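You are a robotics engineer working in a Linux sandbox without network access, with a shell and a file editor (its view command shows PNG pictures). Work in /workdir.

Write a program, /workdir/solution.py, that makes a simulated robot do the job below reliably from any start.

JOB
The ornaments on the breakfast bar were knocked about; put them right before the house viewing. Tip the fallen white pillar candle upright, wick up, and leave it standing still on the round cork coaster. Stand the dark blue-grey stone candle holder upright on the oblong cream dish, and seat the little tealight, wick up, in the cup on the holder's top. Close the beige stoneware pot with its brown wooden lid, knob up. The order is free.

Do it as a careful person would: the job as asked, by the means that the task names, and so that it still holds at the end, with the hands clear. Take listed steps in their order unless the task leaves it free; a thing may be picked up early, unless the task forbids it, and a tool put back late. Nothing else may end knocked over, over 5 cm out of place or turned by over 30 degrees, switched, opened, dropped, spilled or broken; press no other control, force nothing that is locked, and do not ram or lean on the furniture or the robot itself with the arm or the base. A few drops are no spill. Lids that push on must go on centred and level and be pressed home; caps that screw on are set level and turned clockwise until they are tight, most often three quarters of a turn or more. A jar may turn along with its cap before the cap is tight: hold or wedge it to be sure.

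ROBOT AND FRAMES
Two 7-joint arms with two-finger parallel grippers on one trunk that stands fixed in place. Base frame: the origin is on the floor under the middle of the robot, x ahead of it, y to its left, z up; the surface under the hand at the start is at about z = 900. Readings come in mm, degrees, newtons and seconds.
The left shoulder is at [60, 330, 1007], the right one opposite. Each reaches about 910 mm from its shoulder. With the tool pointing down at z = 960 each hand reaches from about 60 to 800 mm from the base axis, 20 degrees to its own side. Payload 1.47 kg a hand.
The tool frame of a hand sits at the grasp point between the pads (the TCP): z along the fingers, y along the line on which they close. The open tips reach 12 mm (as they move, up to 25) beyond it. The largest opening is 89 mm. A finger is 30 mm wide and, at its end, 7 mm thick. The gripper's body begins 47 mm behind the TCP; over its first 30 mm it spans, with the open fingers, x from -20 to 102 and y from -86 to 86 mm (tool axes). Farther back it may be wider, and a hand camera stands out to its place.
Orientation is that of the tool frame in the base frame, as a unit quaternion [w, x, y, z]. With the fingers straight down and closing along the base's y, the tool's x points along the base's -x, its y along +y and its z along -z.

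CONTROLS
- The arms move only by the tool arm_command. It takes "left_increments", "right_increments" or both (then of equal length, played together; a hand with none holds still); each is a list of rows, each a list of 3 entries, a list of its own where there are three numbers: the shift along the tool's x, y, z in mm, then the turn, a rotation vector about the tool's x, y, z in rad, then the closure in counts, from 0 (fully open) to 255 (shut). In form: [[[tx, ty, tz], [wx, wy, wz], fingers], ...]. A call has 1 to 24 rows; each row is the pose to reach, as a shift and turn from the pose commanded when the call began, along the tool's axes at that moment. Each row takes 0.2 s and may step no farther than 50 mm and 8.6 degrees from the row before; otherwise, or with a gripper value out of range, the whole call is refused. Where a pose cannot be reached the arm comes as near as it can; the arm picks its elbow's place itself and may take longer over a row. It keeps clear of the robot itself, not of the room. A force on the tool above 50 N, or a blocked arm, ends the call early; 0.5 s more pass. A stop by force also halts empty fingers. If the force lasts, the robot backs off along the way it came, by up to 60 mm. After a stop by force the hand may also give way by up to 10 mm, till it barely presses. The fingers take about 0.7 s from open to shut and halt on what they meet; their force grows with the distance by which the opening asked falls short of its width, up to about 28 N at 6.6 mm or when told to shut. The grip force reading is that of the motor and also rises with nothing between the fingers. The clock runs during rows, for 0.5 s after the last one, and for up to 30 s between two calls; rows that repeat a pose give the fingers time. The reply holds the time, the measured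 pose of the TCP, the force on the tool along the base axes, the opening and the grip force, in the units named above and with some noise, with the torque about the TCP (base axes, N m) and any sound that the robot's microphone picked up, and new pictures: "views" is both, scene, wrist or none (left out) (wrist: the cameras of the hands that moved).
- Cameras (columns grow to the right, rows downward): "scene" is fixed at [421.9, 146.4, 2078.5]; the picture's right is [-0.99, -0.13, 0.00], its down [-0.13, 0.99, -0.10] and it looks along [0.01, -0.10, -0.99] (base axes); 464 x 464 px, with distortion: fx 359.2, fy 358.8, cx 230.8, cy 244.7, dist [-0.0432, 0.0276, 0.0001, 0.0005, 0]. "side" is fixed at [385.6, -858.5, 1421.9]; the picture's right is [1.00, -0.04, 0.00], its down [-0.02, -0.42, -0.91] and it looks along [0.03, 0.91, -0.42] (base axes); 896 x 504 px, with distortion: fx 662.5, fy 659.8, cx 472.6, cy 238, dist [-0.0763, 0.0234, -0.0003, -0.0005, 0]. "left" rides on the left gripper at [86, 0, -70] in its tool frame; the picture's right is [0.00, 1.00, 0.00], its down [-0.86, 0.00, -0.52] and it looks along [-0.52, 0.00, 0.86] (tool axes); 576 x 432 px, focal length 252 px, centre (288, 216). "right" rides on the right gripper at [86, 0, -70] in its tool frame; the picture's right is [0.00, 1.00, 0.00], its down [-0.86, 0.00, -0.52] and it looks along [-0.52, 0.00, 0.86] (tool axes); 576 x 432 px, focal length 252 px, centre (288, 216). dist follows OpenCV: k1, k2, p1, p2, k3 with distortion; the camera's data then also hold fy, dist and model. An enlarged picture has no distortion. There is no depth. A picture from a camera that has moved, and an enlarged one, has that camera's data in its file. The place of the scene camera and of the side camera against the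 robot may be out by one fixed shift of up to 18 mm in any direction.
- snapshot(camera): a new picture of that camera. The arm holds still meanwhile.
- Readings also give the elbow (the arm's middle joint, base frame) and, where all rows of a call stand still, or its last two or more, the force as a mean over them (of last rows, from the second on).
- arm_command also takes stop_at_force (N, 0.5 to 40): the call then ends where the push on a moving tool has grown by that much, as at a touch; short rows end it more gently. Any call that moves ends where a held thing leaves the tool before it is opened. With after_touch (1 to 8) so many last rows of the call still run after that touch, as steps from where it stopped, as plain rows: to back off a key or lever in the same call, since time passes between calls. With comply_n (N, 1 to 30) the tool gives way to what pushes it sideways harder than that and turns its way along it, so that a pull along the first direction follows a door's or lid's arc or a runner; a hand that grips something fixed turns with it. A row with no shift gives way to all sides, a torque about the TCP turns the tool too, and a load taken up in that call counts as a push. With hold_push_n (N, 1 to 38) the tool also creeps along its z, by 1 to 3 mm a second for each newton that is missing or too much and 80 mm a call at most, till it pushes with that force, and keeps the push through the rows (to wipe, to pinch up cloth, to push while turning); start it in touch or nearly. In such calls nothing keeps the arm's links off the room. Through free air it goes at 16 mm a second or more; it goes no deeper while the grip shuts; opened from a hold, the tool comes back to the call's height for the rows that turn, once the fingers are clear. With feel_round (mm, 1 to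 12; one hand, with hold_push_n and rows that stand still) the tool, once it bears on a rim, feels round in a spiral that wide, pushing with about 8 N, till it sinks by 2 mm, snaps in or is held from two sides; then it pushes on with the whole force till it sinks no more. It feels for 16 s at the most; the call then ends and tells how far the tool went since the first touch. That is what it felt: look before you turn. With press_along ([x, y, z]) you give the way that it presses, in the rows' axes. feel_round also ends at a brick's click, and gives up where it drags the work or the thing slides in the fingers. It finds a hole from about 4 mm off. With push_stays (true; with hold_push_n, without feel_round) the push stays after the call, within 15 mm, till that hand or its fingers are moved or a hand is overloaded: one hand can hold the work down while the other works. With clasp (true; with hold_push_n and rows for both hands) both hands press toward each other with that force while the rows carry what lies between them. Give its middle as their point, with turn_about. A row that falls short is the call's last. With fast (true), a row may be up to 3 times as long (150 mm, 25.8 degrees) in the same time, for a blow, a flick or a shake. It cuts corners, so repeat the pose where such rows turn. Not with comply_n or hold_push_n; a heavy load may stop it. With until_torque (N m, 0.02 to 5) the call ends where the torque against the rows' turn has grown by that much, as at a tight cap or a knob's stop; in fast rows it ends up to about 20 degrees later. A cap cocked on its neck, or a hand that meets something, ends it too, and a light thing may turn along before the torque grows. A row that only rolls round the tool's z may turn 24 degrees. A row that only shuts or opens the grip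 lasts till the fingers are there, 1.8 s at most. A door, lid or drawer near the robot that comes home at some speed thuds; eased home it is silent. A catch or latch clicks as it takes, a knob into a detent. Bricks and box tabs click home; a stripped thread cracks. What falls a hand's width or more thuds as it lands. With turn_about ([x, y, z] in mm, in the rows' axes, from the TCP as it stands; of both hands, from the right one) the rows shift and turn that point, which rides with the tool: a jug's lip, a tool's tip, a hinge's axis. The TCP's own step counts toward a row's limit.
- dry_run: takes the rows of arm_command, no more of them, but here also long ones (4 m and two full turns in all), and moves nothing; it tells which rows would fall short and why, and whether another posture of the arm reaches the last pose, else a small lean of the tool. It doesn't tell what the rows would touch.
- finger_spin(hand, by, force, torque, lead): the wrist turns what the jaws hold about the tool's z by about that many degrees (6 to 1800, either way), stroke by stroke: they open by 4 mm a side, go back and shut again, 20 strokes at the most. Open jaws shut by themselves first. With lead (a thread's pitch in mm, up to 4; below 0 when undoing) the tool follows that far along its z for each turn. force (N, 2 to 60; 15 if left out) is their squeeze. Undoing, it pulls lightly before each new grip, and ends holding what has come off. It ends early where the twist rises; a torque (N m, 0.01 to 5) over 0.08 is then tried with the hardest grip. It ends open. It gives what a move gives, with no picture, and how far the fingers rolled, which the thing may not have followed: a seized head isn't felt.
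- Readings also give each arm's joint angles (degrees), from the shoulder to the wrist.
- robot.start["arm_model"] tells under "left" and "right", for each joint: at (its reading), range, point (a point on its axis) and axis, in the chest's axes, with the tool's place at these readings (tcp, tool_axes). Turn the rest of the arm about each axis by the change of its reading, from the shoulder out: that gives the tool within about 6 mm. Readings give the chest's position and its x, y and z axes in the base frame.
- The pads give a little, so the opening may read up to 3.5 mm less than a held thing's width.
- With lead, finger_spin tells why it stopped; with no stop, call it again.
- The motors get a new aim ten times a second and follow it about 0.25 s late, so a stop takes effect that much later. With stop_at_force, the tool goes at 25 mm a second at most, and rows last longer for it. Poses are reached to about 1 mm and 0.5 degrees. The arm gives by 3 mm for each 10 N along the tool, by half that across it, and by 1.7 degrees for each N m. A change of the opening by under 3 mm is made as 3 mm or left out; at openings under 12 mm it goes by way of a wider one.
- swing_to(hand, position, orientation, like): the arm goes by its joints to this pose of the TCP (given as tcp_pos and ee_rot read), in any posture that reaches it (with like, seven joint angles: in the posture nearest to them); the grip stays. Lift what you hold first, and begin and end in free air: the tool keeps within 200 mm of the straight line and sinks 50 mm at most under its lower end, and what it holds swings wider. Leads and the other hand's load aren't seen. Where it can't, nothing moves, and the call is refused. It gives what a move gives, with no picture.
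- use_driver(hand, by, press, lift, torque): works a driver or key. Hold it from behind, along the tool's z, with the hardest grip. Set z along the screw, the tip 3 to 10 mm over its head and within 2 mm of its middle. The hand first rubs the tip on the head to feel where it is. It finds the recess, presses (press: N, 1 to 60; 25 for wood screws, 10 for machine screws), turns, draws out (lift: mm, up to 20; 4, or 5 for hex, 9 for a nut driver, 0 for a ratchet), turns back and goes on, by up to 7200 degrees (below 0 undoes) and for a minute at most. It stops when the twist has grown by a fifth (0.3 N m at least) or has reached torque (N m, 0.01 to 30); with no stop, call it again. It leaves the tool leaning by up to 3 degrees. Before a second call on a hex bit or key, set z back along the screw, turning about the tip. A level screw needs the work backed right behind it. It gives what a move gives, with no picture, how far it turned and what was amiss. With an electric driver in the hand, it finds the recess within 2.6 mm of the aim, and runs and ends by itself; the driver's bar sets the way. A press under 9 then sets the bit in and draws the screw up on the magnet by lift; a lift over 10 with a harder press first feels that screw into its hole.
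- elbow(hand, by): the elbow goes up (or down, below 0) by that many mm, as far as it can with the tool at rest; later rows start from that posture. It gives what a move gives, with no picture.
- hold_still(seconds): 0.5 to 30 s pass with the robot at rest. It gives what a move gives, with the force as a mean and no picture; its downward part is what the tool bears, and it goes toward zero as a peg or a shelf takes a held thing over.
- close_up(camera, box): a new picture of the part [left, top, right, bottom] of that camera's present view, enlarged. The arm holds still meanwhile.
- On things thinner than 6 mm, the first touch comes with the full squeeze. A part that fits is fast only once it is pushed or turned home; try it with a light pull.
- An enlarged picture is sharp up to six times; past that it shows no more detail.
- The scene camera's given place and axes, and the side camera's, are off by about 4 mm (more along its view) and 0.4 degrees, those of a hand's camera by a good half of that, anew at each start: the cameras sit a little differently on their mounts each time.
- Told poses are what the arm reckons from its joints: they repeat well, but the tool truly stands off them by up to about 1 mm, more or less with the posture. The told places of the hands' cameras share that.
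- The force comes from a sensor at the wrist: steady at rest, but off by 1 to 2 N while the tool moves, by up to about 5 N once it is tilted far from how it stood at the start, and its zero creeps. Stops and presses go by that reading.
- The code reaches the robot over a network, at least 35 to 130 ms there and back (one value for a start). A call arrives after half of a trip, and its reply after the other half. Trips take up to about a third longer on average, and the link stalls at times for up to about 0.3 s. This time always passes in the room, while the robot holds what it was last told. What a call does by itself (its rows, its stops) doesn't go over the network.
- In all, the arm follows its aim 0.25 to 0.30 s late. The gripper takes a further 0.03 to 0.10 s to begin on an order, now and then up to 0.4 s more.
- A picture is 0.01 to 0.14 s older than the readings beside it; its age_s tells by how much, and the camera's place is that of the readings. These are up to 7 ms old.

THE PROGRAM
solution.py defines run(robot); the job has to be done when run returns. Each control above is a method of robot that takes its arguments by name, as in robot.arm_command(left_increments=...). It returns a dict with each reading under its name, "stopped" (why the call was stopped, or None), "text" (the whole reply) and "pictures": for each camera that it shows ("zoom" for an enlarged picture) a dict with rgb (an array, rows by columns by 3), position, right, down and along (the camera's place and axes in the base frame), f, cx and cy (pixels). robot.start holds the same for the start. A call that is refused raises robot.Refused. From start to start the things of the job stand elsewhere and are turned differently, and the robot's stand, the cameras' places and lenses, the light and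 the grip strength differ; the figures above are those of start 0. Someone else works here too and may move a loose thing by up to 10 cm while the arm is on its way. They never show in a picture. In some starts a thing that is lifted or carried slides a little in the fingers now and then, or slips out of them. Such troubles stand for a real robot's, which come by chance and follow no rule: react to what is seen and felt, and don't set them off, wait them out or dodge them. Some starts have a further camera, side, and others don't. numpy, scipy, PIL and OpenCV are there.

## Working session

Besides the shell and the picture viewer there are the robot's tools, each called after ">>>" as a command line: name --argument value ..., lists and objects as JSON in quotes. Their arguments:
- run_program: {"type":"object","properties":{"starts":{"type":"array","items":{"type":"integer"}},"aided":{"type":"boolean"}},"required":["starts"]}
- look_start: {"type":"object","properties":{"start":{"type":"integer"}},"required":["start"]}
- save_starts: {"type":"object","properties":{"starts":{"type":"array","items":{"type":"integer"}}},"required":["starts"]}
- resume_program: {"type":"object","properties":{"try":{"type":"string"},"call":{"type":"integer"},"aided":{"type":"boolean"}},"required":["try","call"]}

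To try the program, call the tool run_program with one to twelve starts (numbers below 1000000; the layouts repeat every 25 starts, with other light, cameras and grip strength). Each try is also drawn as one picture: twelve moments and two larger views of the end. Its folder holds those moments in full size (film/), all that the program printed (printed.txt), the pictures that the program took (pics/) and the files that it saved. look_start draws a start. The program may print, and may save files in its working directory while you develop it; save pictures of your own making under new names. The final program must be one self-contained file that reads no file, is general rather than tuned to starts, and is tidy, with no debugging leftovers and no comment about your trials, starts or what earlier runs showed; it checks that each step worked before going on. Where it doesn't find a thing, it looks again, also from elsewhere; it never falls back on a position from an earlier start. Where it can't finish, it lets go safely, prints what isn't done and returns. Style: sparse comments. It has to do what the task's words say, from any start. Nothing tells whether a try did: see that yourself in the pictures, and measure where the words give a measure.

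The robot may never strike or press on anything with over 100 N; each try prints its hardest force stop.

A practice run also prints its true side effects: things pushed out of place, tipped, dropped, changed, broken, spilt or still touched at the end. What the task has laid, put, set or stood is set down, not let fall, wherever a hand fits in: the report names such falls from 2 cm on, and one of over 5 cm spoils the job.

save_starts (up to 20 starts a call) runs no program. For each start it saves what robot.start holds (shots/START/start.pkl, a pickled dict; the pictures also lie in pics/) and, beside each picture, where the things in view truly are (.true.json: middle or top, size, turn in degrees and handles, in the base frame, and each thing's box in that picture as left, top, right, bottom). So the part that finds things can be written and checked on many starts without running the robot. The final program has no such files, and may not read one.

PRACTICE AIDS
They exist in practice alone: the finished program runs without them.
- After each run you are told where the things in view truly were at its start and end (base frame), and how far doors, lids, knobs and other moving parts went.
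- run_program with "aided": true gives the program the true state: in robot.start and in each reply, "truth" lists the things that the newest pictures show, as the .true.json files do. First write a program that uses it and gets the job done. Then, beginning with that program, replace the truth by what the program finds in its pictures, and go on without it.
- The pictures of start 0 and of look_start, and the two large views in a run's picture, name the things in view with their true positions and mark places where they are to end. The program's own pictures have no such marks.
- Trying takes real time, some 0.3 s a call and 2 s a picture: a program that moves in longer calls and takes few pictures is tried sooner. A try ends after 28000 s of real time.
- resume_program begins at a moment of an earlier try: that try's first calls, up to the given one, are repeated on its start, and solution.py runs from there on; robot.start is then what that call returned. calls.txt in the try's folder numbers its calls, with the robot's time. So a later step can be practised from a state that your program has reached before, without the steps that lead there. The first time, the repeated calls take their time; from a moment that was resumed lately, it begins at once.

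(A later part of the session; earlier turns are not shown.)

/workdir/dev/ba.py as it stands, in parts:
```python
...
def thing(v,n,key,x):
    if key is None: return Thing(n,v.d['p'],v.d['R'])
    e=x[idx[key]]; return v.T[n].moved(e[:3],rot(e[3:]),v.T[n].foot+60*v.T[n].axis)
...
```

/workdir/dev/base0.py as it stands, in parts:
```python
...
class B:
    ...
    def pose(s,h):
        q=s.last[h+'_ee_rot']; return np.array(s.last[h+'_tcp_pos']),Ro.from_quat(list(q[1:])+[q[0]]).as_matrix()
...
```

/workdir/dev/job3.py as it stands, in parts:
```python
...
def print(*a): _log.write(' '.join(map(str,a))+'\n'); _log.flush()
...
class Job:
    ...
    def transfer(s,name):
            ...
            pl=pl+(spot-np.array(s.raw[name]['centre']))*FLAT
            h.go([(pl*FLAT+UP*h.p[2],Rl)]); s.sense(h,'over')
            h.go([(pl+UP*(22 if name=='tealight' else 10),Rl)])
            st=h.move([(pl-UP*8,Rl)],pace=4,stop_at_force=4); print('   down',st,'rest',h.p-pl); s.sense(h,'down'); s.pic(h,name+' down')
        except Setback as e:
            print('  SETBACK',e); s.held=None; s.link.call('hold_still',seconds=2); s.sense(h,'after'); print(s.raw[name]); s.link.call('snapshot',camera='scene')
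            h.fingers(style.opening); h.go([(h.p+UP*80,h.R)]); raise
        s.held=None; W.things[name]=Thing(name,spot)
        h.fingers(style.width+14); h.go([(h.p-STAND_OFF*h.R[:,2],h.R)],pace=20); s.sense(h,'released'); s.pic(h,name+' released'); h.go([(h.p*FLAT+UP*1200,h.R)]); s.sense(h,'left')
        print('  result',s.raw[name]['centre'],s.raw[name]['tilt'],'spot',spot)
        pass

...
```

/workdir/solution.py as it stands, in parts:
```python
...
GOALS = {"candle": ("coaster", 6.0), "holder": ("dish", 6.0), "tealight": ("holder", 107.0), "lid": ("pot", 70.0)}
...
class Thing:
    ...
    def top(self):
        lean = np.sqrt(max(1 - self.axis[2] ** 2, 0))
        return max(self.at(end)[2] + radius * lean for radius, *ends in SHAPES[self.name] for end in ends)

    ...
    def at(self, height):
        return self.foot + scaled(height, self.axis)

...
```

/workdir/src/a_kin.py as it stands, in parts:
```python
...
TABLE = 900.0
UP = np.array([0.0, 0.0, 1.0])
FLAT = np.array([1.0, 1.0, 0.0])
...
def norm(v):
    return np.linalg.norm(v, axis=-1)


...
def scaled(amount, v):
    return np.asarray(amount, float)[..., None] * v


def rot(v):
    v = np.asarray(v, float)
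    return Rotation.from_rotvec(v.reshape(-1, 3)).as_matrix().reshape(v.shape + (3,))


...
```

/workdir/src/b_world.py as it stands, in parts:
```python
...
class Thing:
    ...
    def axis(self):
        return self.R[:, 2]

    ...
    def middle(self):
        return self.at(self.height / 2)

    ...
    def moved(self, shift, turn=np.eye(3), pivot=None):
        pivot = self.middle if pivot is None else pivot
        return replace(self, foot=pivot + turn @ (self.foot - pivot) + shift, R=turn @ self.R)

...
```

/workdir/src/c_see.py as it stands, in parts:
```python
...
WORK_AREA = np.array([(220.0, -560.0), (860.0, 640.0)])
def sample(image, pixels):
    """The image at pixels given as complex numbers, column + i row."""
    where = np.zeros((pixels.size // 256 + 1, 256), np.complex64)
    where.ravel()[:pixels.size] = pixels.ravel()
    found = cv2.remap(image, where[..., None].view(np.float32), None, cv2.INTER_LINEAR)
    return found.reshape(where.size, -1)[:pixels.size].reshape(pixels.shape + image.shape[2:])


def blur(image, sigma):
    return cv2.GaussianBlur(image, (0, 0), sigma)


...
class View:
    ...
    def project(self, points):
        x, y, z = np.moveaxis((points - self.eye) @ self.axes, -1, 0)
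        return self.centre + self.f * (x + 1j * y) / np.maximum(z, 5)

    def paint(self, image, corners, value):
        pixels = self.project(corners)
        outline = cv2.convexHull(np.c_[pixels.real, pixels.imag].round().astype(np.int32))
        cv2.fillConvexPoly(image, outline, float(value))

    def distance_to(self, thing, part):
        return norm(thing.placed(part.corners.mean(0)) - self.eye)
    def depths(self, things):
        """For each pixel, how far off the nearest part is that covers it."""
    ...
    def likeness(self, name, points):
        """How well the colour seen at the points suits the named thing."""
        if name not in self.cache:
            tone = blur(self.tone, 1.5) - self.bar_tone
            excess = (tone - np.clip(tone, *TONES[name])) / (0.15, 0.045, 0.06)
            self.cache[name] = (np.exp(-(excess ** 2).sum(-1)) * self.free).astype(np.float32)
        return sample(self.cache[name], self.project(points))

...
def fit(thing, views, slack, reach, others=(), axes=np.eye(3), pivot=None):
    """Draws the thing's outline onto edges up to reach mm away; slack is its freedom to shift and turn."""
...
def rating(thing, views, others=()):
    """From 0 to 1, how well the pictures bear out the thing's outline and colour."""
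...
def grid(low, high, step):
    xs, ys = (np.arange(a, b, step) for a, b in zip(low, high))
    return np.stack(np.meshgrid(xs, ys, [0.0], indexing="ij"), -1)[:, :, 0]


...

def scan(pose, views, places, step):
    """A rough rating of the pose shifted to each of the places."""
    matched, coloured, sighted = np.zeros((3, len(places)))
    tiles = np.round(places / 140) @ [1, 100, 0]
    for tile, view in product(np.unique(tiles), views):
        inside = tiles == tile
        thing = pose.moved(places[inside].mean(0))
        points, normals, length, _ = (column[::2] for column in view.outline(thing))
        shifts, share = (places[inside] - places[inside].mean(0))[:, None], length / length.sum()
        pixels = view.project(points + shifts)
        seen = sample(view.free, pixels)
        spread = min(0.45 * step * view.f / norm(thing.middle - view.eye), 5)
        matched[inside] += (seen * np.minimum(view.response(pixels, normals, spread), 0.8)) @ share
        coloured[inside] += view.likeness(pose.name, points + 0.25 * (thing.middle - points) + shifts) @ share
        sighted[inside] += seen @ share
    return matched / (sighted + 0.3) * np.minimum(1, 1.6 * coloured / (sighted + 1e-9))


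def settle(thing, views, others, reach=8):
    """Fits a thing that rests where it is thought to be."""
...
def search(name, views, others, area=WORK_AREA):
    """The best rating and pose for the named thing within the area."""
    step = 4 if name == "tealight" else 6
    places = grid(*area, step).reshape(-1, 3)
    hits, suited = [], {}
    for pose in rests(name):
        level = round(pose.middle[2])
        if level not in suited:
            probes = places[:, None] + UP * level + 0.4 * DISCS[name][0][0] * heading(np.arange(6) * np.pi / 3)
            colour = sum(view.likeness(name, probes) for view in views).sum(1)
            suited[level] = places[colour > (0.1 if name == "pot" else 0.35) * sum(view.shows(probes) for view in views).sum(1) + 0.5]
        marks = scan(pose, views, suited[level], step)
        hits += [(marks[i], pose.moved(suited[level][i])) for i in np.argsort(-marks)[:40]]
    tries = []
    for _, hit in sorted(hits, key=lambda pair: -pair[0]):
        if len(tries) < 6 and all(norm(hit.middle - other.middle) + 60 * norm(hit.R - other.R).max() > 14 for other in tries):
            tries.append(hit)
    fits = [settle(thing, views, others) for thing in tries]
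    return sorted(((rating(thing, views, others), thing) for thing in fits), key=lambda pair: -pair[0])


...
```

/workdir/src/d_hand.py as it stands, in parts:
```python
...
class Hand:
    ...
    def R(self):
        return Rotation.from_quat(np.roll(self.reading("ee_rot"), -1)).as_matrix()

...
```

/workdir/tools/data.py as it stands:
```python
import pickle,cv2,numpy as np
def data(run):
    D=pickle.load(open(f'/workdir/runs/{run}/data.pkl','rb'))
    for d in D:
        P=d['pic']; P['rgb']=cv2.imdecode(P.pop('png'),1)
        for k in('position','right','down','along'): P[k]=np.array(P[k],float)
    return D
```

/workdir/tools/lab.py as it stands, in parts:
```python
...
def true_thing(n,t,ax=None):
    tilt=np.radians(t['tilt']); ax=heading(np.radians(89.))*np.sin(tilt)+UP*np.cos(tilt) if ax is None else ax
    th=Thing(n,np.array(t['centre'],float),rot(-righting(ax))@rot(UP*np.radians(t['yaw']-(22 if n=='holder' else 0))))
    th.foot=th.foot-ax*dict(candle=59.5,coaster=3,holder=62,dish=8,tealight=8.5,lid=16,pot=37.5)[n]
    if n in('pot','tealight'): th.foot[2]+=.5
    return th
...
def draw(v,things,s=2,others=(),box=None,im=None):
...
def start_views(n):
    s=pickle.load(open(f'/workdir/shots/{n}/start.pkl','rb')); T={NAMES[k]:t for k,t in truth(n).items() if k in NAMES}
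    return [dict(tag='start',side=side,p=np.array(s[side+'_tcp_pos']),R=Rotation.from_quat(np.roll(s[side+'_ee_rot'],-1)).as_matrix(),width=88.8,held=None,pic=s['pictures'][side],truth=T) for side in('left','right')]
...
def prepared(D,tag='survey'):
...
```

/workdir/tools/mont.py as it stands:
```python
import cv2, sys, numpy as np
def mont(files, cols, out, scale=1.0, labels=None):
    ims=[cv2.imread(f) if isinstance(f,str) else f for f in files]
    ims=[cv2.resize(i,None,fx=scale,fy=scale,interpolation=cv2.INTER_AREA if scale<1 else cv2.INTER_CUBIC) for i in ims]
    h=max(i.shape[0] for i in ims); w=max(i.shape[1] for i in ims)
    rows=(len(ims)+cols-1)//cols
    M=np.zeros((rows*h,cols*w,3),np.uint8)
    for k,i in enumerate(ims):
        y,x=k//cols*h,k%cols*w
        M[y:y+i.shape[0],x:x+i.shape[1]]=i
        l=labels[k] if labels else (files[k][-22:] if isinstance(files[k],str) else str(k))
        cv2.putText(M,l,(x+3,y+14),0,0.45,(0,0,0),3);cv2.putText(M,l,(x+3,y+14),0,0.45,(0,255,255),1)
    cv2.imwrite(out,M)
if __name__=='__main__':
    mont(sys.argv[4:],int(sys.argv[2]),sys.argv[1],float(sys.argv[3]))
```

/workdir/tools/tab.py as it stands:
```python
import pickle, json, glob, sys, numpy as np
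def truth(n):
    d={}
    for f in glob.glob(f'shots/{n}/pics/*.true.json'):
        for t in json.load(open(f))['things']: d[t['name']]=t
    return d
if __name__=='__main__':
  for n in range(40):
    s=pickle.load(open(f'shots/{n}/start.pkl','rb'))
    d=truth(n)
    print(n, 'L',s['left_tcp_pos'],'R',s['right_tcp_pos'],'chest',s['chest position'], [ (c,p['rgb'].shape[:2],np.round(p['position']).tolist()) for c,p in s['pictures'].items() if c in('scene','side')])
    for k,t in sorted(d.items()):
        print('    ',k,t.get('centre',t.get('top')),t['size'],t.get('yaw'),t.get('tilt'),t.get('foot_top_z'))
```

View /workdir/dev/m1.png

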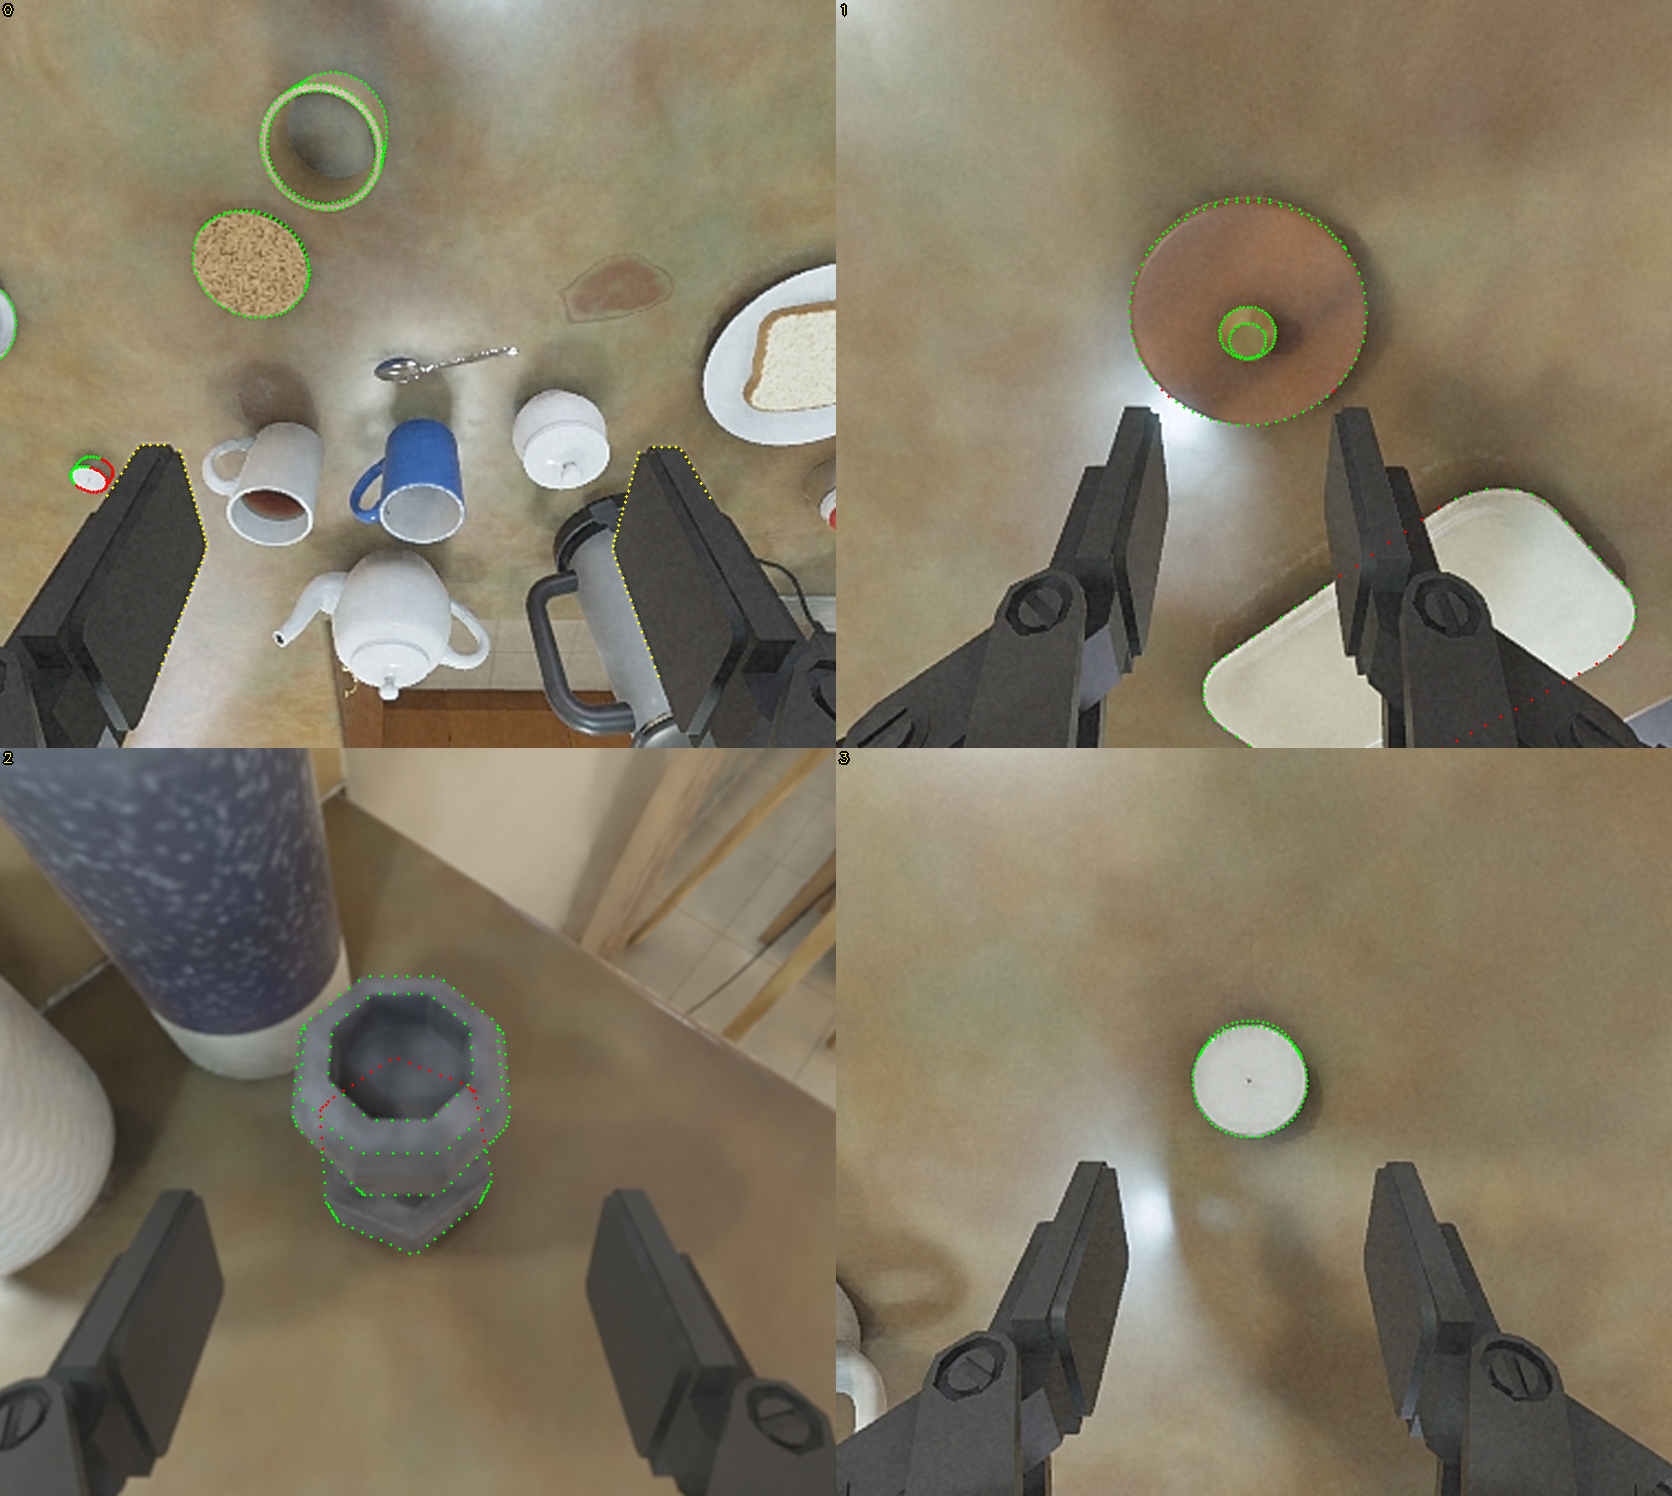

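```bash
cd /workdir && python3 - <<'EOF'
s=open('src/c_see.py').read()
s=s.replace('''    def paint(self, image, corners, value):
        pixels = self.project(corners)
        outline = cv2.convexHull(np.c_[pixels.real, pixels.imag].round().astype(np.int32))
        cv2.fillConvexPoly(image, outline, float(value))
''','''    def paint(self, image, corners, value):
        pixels = self.project(corners)
        outline = cv2.convexHull(np.c_[pixels.real, pixels.imag].round().astype(np.int32))
        cv2.fillConvexPoly(image, outline, float(value))
        cv2.polylines(image, [outline], True, float(value), 4)
''')
s=s.replace('''def scan(pose, views, places, step):''','''def scan(pose, views, depths, places, step):''')
s=s.replace("for tile, view in product(np.unique(tiles), views):","for tile, (view, depth) in product(np.unique(tiles), zip(views, depths)):")
s=s.replace("        seen = sample(view.free, pixels)\n","        seen = sample(depth, pixels) > norm(thing.middle + shifts - view.eye)\n")
s=s.replace("coloured[inside] += view.likeness(pose.name, points + 0.25 * (thing.middle - points) + shifts) @ share","coloured[inside] += (seen * view.likeness(pose.name, points + 0.25 * (thing.middle - points) + shifts)) @ share")
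s=s.replace("    hits, suited = [], {}\n","    hits, suited, depths = [], {}, [view.depths(others) for view in views]\n")
s=s.replace("scan(pose, views, suited[level], step)","scan(pose, views, depths, suited[level], step)")
s+='''

def clutter(views, things):
    """A function for the distance to all else on the bar: what no picture sees past to the bare top."""
    step = 10.0
    cells = grid(*(WORK_AREA + [(-20, -100), (100, 200)]), step)[:, :, None] + scaled(TABLE + np.arange(30, 400, step), UP)
    bare, foreign = np.zeros((2, *cells.shape[:-1]), bool)
    for view in views:
        tone = blur(view.tone, 1.5) - view.bar_tone
        plain = (tone[..., 2] > -0.11) & (tone[..., 0] > -0.75)
        plain = cv2.morphologyEx(plain.astype(np.uint8), cv2.MORPH_OPEN, np.ones((9, 9)))
        unexplained = cv2.erode((view.depths(things) > 9000).astype(np.uint8), np.ones((5, 5)))
        pixels = view.project(cells)
        bare |= sample(unexplained & plain, pixels) > 0
        foreign |= sample(unexplained & ~plain & 1, pixels) > 0
    solid = ndimage.binary_opening(np.logical_and.accumulate(~bare, 2) & foreign, np.ones((2, 2, 2)))
    solid &= solid[..., :4].any(2, keepdims=True)
    return cells, solid
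'''
open('src/c_see.py','w').write(s)
EOF
cat > dev/t10.py <<'EOF'
exec(open('/workdir/tools/lab.py').read())
ims=[]
for a in sys.argv[1:]:
    V=prepared([d for d in data(a) if d['tag']=='survey']); T={n:true_thing(n,t) for n,t in V[0].d['truth'].items()}
    t=time.time(); cells,solid=clutter(V,list(T.values())); print(time.time()-t)
    H=(solid*(cells[...,2]-TABLE)).max(2)
    im=cv2.applyColorMap((H/400*255).astype('uint8'),cv2.COLORMAP_TURBO); im[H==0]=0; im=cv2.resize(im,None,fx=6,fy=6,interpolation=0)
    px=lambda P:(int((P[1]-cells[0,0,0,1]+5)*.6),int((P[0]-cells[0,0,0,0]+5)*.6))
    for th in T.values(): cv2.circle(im,px(th.middle),int(DISCS[th.name][0][0]*.6),(0,255,0),1)
    for o,r in(((84,82),72),((74,-59),52),((66,-48),85),((36,652),45),((46,792),45)): cv2.circle(im,px(T['holder'].foot[:2]+o),int(r*.6),(255,255,255),1)
    ims.append(im)
for v in V[1:3]:
    tone=blur(v.tone,1.5)-v.bar_tone; plain=(tone[...,2]>-.11)&(tone[...,0]>-.75); plain=cv2.morphologyEx(plain.astype(np.uint8),cv2.MORPH_OPEN,np.ones((9,9)))
    im=v.rgb[:,:,::-1].copy(); im[plain==0,2]=255; ims.append(im)
mont(ims,2,'dev/m1.png',1)
EOF
cat > dev/t8.py <<'EOF'
exec(open('/workdir/tools/lab.py').read())
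for a in sys.argv[1:]:
    V=prepared(start_views(int(a)),'start') if a.isdigit() else prepared([d for d in data(a) if d['tag']=='survey'])
    out=[]; t0=time.time(); found=[]
    for n in 'candle dish holder pot coaster lid tealight'.split():
        res=search(n,V,found); t=V[0].d['truth'].get(n)
        if not res or t is None: out.append(f'{n[:3]} NONE' if t else f'{n[:3]} ?'); continue
        m,th=res[0]; e=th.middle-true_thing(n,t).middle
        if m>.35: found.append(th)
        sec=[r for r,o in res if norm(o.middle-th.middle)>15]
        out.append(f"{n[:3]} {m:.2f}/{sec[0] if sec else 0:.2f} {norm(e*FLAT):.0f}{'!!' if norm(e)>8 else ''}")
    print(a,' | '.join(out),f'{time.time()-t0:.0f}s',flush=True)
EOF
export OMP_NUM_THREADS=1; python3 dev/t10.py 010_start{0,3,10,11} & python3 dev/t8.py 010_start11 3 11 13 16 17 20 22 23 24; wait
```

```text
0.08223390579223633
0.08180999755859375
0.11273956298828125
0.10456609725952148
010_start11 can 0.69/0.47 2 | dis 0.77/0.38 1 | hol 0.50/0.00 4 | pot 0.57/0.19 1 | coa 0.57/0.17 2 | lid 0.47/0.33 1 | tea 0.46/0.24 3 11s
3 can 0.62/0.33 1 | dis 0.69/0.39 1 | hol 0.42/0.00 5 | pot 0.55/0.21 2 | coa 0.62/0.28 2 | lid 0.44/0.39 2 | tea 0.59/0.23 1 6s
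11 can 0.68/0.56 3 | dis 0.76/0.42 1 | hol 0.52/0.00 6 | pot 0.51/0.25 1 | coa 0.62/0.24 4 | lid 0.50/0.38 1 | tea 0.38/0.25 3 7s
13 can 0.63/0.44 1 | dis 0.74/0.31 1 | hol 0.51/0.00 2 | pot 0.48/0.17 1 | coa 0.57/0.20 1 | lid 0.51/0.20 2 | tea 0.42/0.25 3 6s
16 can 0.52/0.37 3 | dis 0.66/0.38 1 | hol 0.41/0.00 3 | pot 0.50/0.22 0 | coa 0.54/0.20 1 | lid 0.50/0.19 2 | tea 0.44/0.29 1 6s
17 can 0.60/0.41 2 | dis 0.71/0.43 1 | hol 0.48/0.00 6 | pot 0.58/0.24 1 | coa 0.59/0.26 5 | lid 0.43/0.23 3 | tea 0.55/0.23 1 7s
20 can 0.65/0.00 2 | dis 0.68/0.31 1 | hol 0.45/0.00 2 | pot 0.56/0.23 3 | coa 0.48/0.23 3 | lid 0.41/0.29 3 | tea 0.50/0.26 3 6s
22 can 0.64/0.41 3 | dis 0.74/0.36 0 | hol 0.47/0.00 4 | pot 0.48/0.19 1 | coa 0.46/0.26 4 | lid 0.49/0.29 2 | tea 0.58/0.28 2 6s
23 can 0.67/0.52 1 | dis 0.71/0.40 1 | hol 0.47/0.00 1 | pot 0.23/0.19 291!! | coa 0.57/0.22 4 | lid 0.52/0.21 0 | tea 0.56/0.26 1 6s
24 can 0.60/0.37 3 | dis 0.75/0.38 2 | hol 0.45/0.00 3 | pot 0.54/0.27 1 | coa 0.59/0.18 5 | lid 0.43/0.23 3 | tea 0.24/0.24 613!! 5s
```

View /workdir/dev/m1.png

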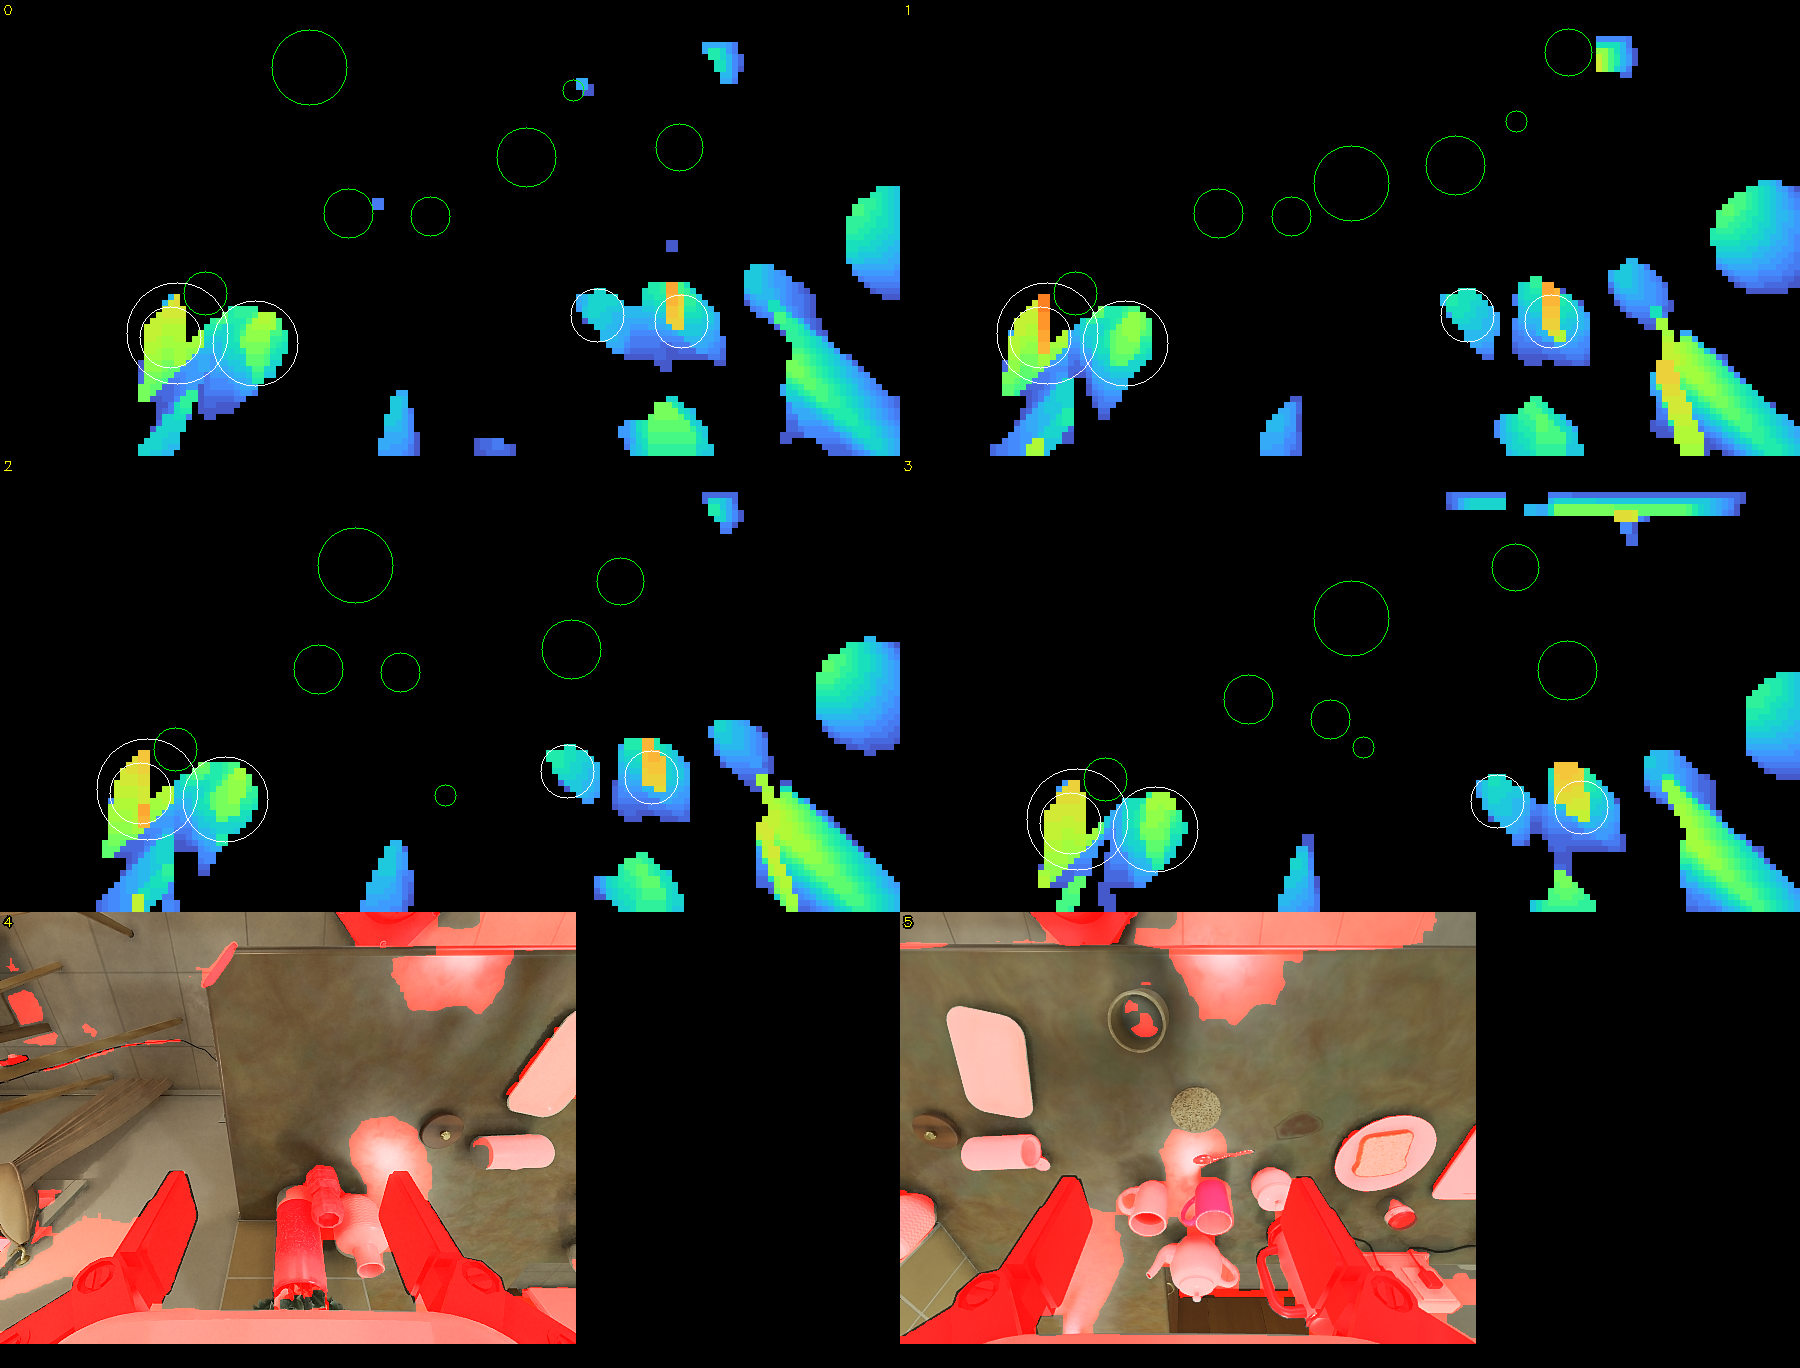

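```bash
cd /workdir && python3 - <<'EOF'
s=open('src/c_see.py').read()
s+='''

def in_grip(thing, view, p, R):
    """The best rating and pose of a held thing, which may have slid and swung between the pads."""
    long = thing.height > 60
    slack = [5, 0.5, 5, 0.012, 0.2 if long else 0.06, 0.012]
    pads = p + R[:, 2] * 5
    tries = [thing.moved(-UP * slide, rot(R[:, 1] * np.radians(swing)), pads)
             for slide in (0, 5, 10) for swing in ((0, -12, 12, -25, 25, -38, 38) if long else (0,))]
    fits = [fit(start, [view], slack, 5, (), R, pads) for start in tries]
    return max(((rating(posed, [view]), posed) for posed in fits), key=lambda pair: pair[0])
'''
open('src/c_see.py','w').write(s)
EOF
cat > dev/t11.py <<'EOF'
exec(open('/workdir/tools/lab.py').read())
ims=[];lab=[]
for a in sys.argv[1:]:
    V=prepared(data(a)); print(a); rel=None; line=''
    for v in V:
        d=v.d; w=d['tag'].split()
        if len(w)<2: continue
        n,stage=w; T={k:true_thing(k,t) for k,t in d['truth'].items()}; t=T[n]; others=[o for k,o in T.items() if k!=n]
        cen=lambda th: th.at(dict(candle=59.5,coaster=3,holder=62,dish=8,tealight=8,lid=16,pot=37)[th.name])
        tilt=lambda th: np.degrees(np.arccos(th.axis[2]))
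        if stage=='hover': print(line); line=f'  {n[:4]} '
        if stage in('hover','pre','at','released'):
            if n=='candle' and d['truth'][n]['tilt'] not in(0,90):
                th=search(n,[v],others,t.middle[:2]+[(-30,-30),(30,30)])[0][1]; th=th if th.axis[1]>0 else th.moved(0,rot(th.R[:,1]*np.pi))
            else: th=settle(t.moved(np.array([3,-3,0])),[v],others if stage!='released' else [])
            if stage=='released': th=fit(th,[v],[3,3,3,.06,.06,.05],3,[])
            line+=f"{stage[:3]} {rating(th,[v],others if stage!='released' else []):.2f} {(cen(th)-d['truth'][n]['centre']).round(1)}".replace('  ',' ')+(f" t{tilt(th):.0f}/{d['truth'][n]['tilt']}" if n=='candle' or stage=='released' else '')+' | '
            if stage=='at':
                th=th.moved(-((th.at(th.height*.7)-d['p'])@d['R'][:,1])*d['R'][:,1]); rel=((th.foot-d['p'])@d['R'],d['R'].T@th.R)
        else:
            th=Thing(n,d['p']+d['R']@rel[0],d['R']@rel[1]); r,th=in_grip(th,v,d['p'],d['R'])
            line+=f"{stage[:3]} {r:.2f} {(cen(th)-d['truth'][n]['centre']).round(1)} t{tilt(th):.0f}/{d['truth'][n]['tilt']} | ".replace('  ',' ')
            if stage=='travel' and n in('lid','tealight'):
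                g=GOALS[n][0]; o=settle(T[g].moved(np.array([2,-2,0])),[v],[th],5); line+=f"[{g[:3]} {rating(o,[v],[th]):.2f} {(cen(o)-d['truth'][g]['centre'])[:2].round(1)}] "
            if stage=='lifted': ims.append(draw(v,[th],s=1)); lab.append(a[4:])
    print(line)
mont(ims,4,'dev/m1.png',.8,lab)
EOF
export OMP_NUM_THREADS=1; python3 dev/t11.py 010_start{0,3,10,11} | sed 's/\[ /[/g; s/  */ /g'
```

```text
010_start0

 cand hov 0.75 [0.4 2.3 1.2] t90/90 | pre 0.73 [0.6 1.3 -0.2] t90/90 | at 0.59 [0.7 0.5 -1.1] t90/90 | lif 0.54 [0.5 1.9 -0.3] t58/58 | tra 0.48 [0.5 1.1 0.9] t3/3 | tra 0.28 [0.8 -2.3 -2.2] t40/32 | dow 0.16 [1.4 -6.1 -1.4] t40/32 | rel 0.61 [0.4 3.3 0.9] t86/94 | 
 lid hov 0.55 [-0.3 0.4 0.1] | pre 0.55 [0.3 0.6 0.1] | at 0.43 [0.6 -0.3 0.3] | lif 0.51 [0.4 -0.4 0.9] t1/0 | tra 0.48 [0.8 0.2 0.4] t1/0 | [pot 0.54 [0.3 3.4]] tra 0.49 [0.5 0.4 0.2] t1/0 | [pot 0.42 [0.6 0.5]] dow 0.55 [0.6 -0.1 0.1] t0/0 | rel 0.60 [0.5 0. 0.7] t1/0 | 
 hold hov 0.58 [0.7 0.7 -0. ] | pre 0.61 [0.8 1. 0. ] | at 0.57 [1.2 0.7 -0.2] | lif 0.59 [0.7 0.2 -0.3] t0/0 | tra 0.49 [0.2 0.3 -0.4] t3/4 | tra 0.45 [0.5 1.2 0.1] t3/4 | dow 0.46 [1.2 0.9 -0.4] t3/3 | rel 0.60 [1.3 -0.4 -0.3] t0/0 | 
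 teal hov 0.52 [0.7 -0.1 -0. ] | pre 0.52 [0.9 0.4 -0. ] | at 0.24 [0.7 0.5 0.1] | lif 0.23 [0.6 -0.7 1.1] t1/0 | tra 0.38 [-0.4 -1.7 3.1] t1/0 | [hol 0.43 [0.2 -0.6]] tra 0.24 [0. -2. 3.7] t1/0 | [hol 0.45 [0.6 -0.4]] dow 0.17 [0.8 -0.1 0.8] t2/0 | rel 0.52 [0.8 0.7 -1.6] t1/0 | 
010_start3

 cand hov 0.67 [-1.1 1.4 -0.9] t75/75 | pre 0.69 [-0.7 1.3 -1.4] t75/75 | at 0.55 [-5.2 0.8 2.3] t81/75 | lif 0.61 [0.5 0.5 -6.6] t65/72 | tra 0.58 [0.6 3.8 -4.4] t20/25 | tra 0.61 [0.7 4.6 -1.7] t7/3 | dow 0.68 [0.7 7.1 -1.7] t9/3 | rel 0.67 [-0.1 1.4 0.3] t0/0 | 
 lid hov 0.62 [0.9 0.9 -0. ] | pre 0.60 [0.9 0.4 -0.1] | at 0.47 [0.6 0.1 -0.1] | lif 0.56 [0.8 0.2 -1.1] t0/0 | tra 0.53 [0.2 0.3 -0.9] t1/0 | [pot 0.00 [2. -2.]] tra 0.55 [-0.3 -0.6 -1.3] t1/0 | [pot 0.44 [-0.1 -0.3]] dow 0.50 [-0.3 0.1 -1.9] t2/4 | rel 0.59 [-0.4 -0.8 -0.7] t5/4 | 
 hold hov 0.56 [1.6 0.6 0. ] | pre 0.59 [1.5 0.4 0. ] | at 0.57 [1.6 0.2 0.2] | lif 0.60 [0.5 -0.3 0.1] t1/0 | tra 0.59 [1.4 0.1 -0.6] t0/0 | tra 0.57 [0.6 0. -0.3] t1/0 | dow 0.56 [0.8 -0.1 0. ] t0/0 | rel 0.59 [1.6 0.1 -0.2] t0/0 | 
 teal hov 0.66 [-0.7 0.3 -0. ] | pre 0.57 [0.1 0.6 -0. ] | at 0.59 [0. 0.2 0.1] | lif 0.55 [-0.1 0.6 0.5] t1/1 | tra 0.56 [1.6 1.2 0.9] t0/1 | [hol 0.61 [-0.4 1.2]] tra 0.59 [2. 1.7 1.6] t0/1 | [hol 0.60 [0.4 0.8]] dow 0.48 [2.8 1.3 2.3] t1/1 | rel 0.53 [0.5 0.7 -1.6] t1/0 | 
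010_start10

 cand hov 0.79 [-0.9 1.3 -0. ] t90/90 | pre 0.78 [0. 1.5 -0.7] t90/90 | at 0.68 [0.3 0.9 -1.4] t90/90 | lif 0.64 [-0.3 -1.1 -3.2] t87/90 | tra 0.56 [-0.2 3.7 -5. ] t30/30 | tra 0.48 [0.6 2.1 -0.7] t7/4 | dow 0.46 [0.5 1.5 0. ] t7/3 | rel 0.54 [-0.3 0.9 0.8] t1/0 | 
 lid hov 0.59 [-0.2 -0.1 0. ] | pre 0.58 [-0.2 -0.1 -0. ] | at 0.36 [0.7 0. 0.1] | lif 0.51 [0.8 -0.7 0.4] t0/0 | tra 0.48 [-0.2 -0.7 -0.4] t1/0 | [pot 0.42 [-0.2 -0.3]] tra 0.52 [0.8 -0.1 -0. ] t0/0 | [pot 0.44 [-0. -0.7]] dow 0.54 [0.3 0.2 -0.4] t0/0 | rel 0.58 [0. -0.4 1.1] t1/0 | 
 hold hov 0.58 [2.7 0.4 0.1] | 
 hold hov 0.58 [1. -0.1 0.1] | pre 0.59 [0.9 -0.1 0.1] | at 0.58 [0.8 -0.2 0.5] | lif 0.60 [2.2 -0.4 0.3] t1/0 | tra 0.58 [1.3 -0.2 0.1] t1/0 | tra 0.58 [1.3 -0.3 -0.4] t1/0 | dow 0.56 [-0.6 2.1 -0.8] t3/0 | rel 0.60 [0.7 0.5 -0.3] t0/0 | 
 teal hov 0.71 [-0. -0.7 -0. ] | pre 0.66 [-0.2 -0.4 -0.1] | at 0.60 [-0. 0. 0.1] | lif 0.51 [1.1 0.3 1.4] t0/0 | 
 teal hov 0.63 [0.2 0.4 -0. ] | pre 0.57 [0. 0.6 0.1] | at 0.47 [-0.1 0.4 0.2] | lif 0.31 [-0.2 2. 2. ] t0/0 | tra 0.53 [-0.4 1.8 1.5] t0/0 | [hol 0.61 [0.3 0.7]] tra 0.47 [-0.9 2.4 2.2] t0/0 | [hol 0.56 [0.2 0.7]] dow 0.37 [-0.6 2. 1.5] t0/0 | rel 0.53 [-0.3 -0.3 -1.1] t1/0 | 
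010_start11

 cand hov 0.77 [-1.6 0.2 -0.4] t90/90 | pre 0.76 [-1.2 0.3 -0.9] t90/90 | at 0.70 [-1. 0.2 -1.3] t90/90 | lif 0.63 [-1.3 -2.9 -5.5] t79/80 | tra 0.59 [-0.3 3.4 -4.6] t13/14 | tra 0.50 [-0.7 1.5 -1.3] t14/10 | dow 0.48 [-1.1 1.6 -0.6] t14/10 | rel 0.61 [-0.4 0.8 0.7] t1/0 | 
 lid hov 0.63 [-1.1 -0.8 0. ] | pre 0.61 [-0.5 -0.8 0. ] | at 0.47 [-0.2 -0.8 0. ] | lif 0.58 [-0.1 -1.8 0. ] t0/0 | tra 0.49 [0.6 -0.5 -0.7] t1/0 | [pot 0.27 [0.1 -0.7]] tra 0.51 [0.9 -0.3 -0.5] t0/0 | [pot 0.45 [0.2 -1. ]] dow 0.55 [0.1 -1.1 -0.3] t1/2 | rel 0.61 [0.1 -0.7 0.7] t5/6 | 
 hold hov 0.56 [1. -0.3 -0. ] | pre 0.58 [0.7 -0.4 -0.1] | at 0.60 [1.1 -0. -0.2] | lif 0.57 [0.4 0.5 -0.8] t1/1 | tra 0.40 [0.4 0.8 -0.1] t3/3 | tra 0.34 [-0.1 0.3 -0.6] t3/4 | dow 0.35 [0.4 0.4 0.2] t3/3 | rel 0.60 [0.5 -0.4 0.3] t0/0 | 
 teal hov 0.68 [0. -1.1 -0. ] | pre 0.63 [0.2 -0.9 -0. ] | at 0.00 [-0.7 -0.9 0. ] | 
 teal hov 0.69 [-1.4 -1.4 -0. ] | pre 0.57 [-0.6 -1.4 -0. ] | at 0.60 [-1. -0.9 0.2] | lif 0.56 [0.7 -1.2 0.4] t0/0 | tra 0.53 [0.6 -1.1 1.1] t0/0 | [hol 0.57 [-1.1 -0.7]] tra 0.56 [1. -1.3 0.9] t0/0 | [hol 0.57 [-0.7 -0.8]] dow 0.45 [-1.7 0. -1.7] t2/0 | rel 0.52 [-0.8 -0.5 -1.7] t0/0 | 
```

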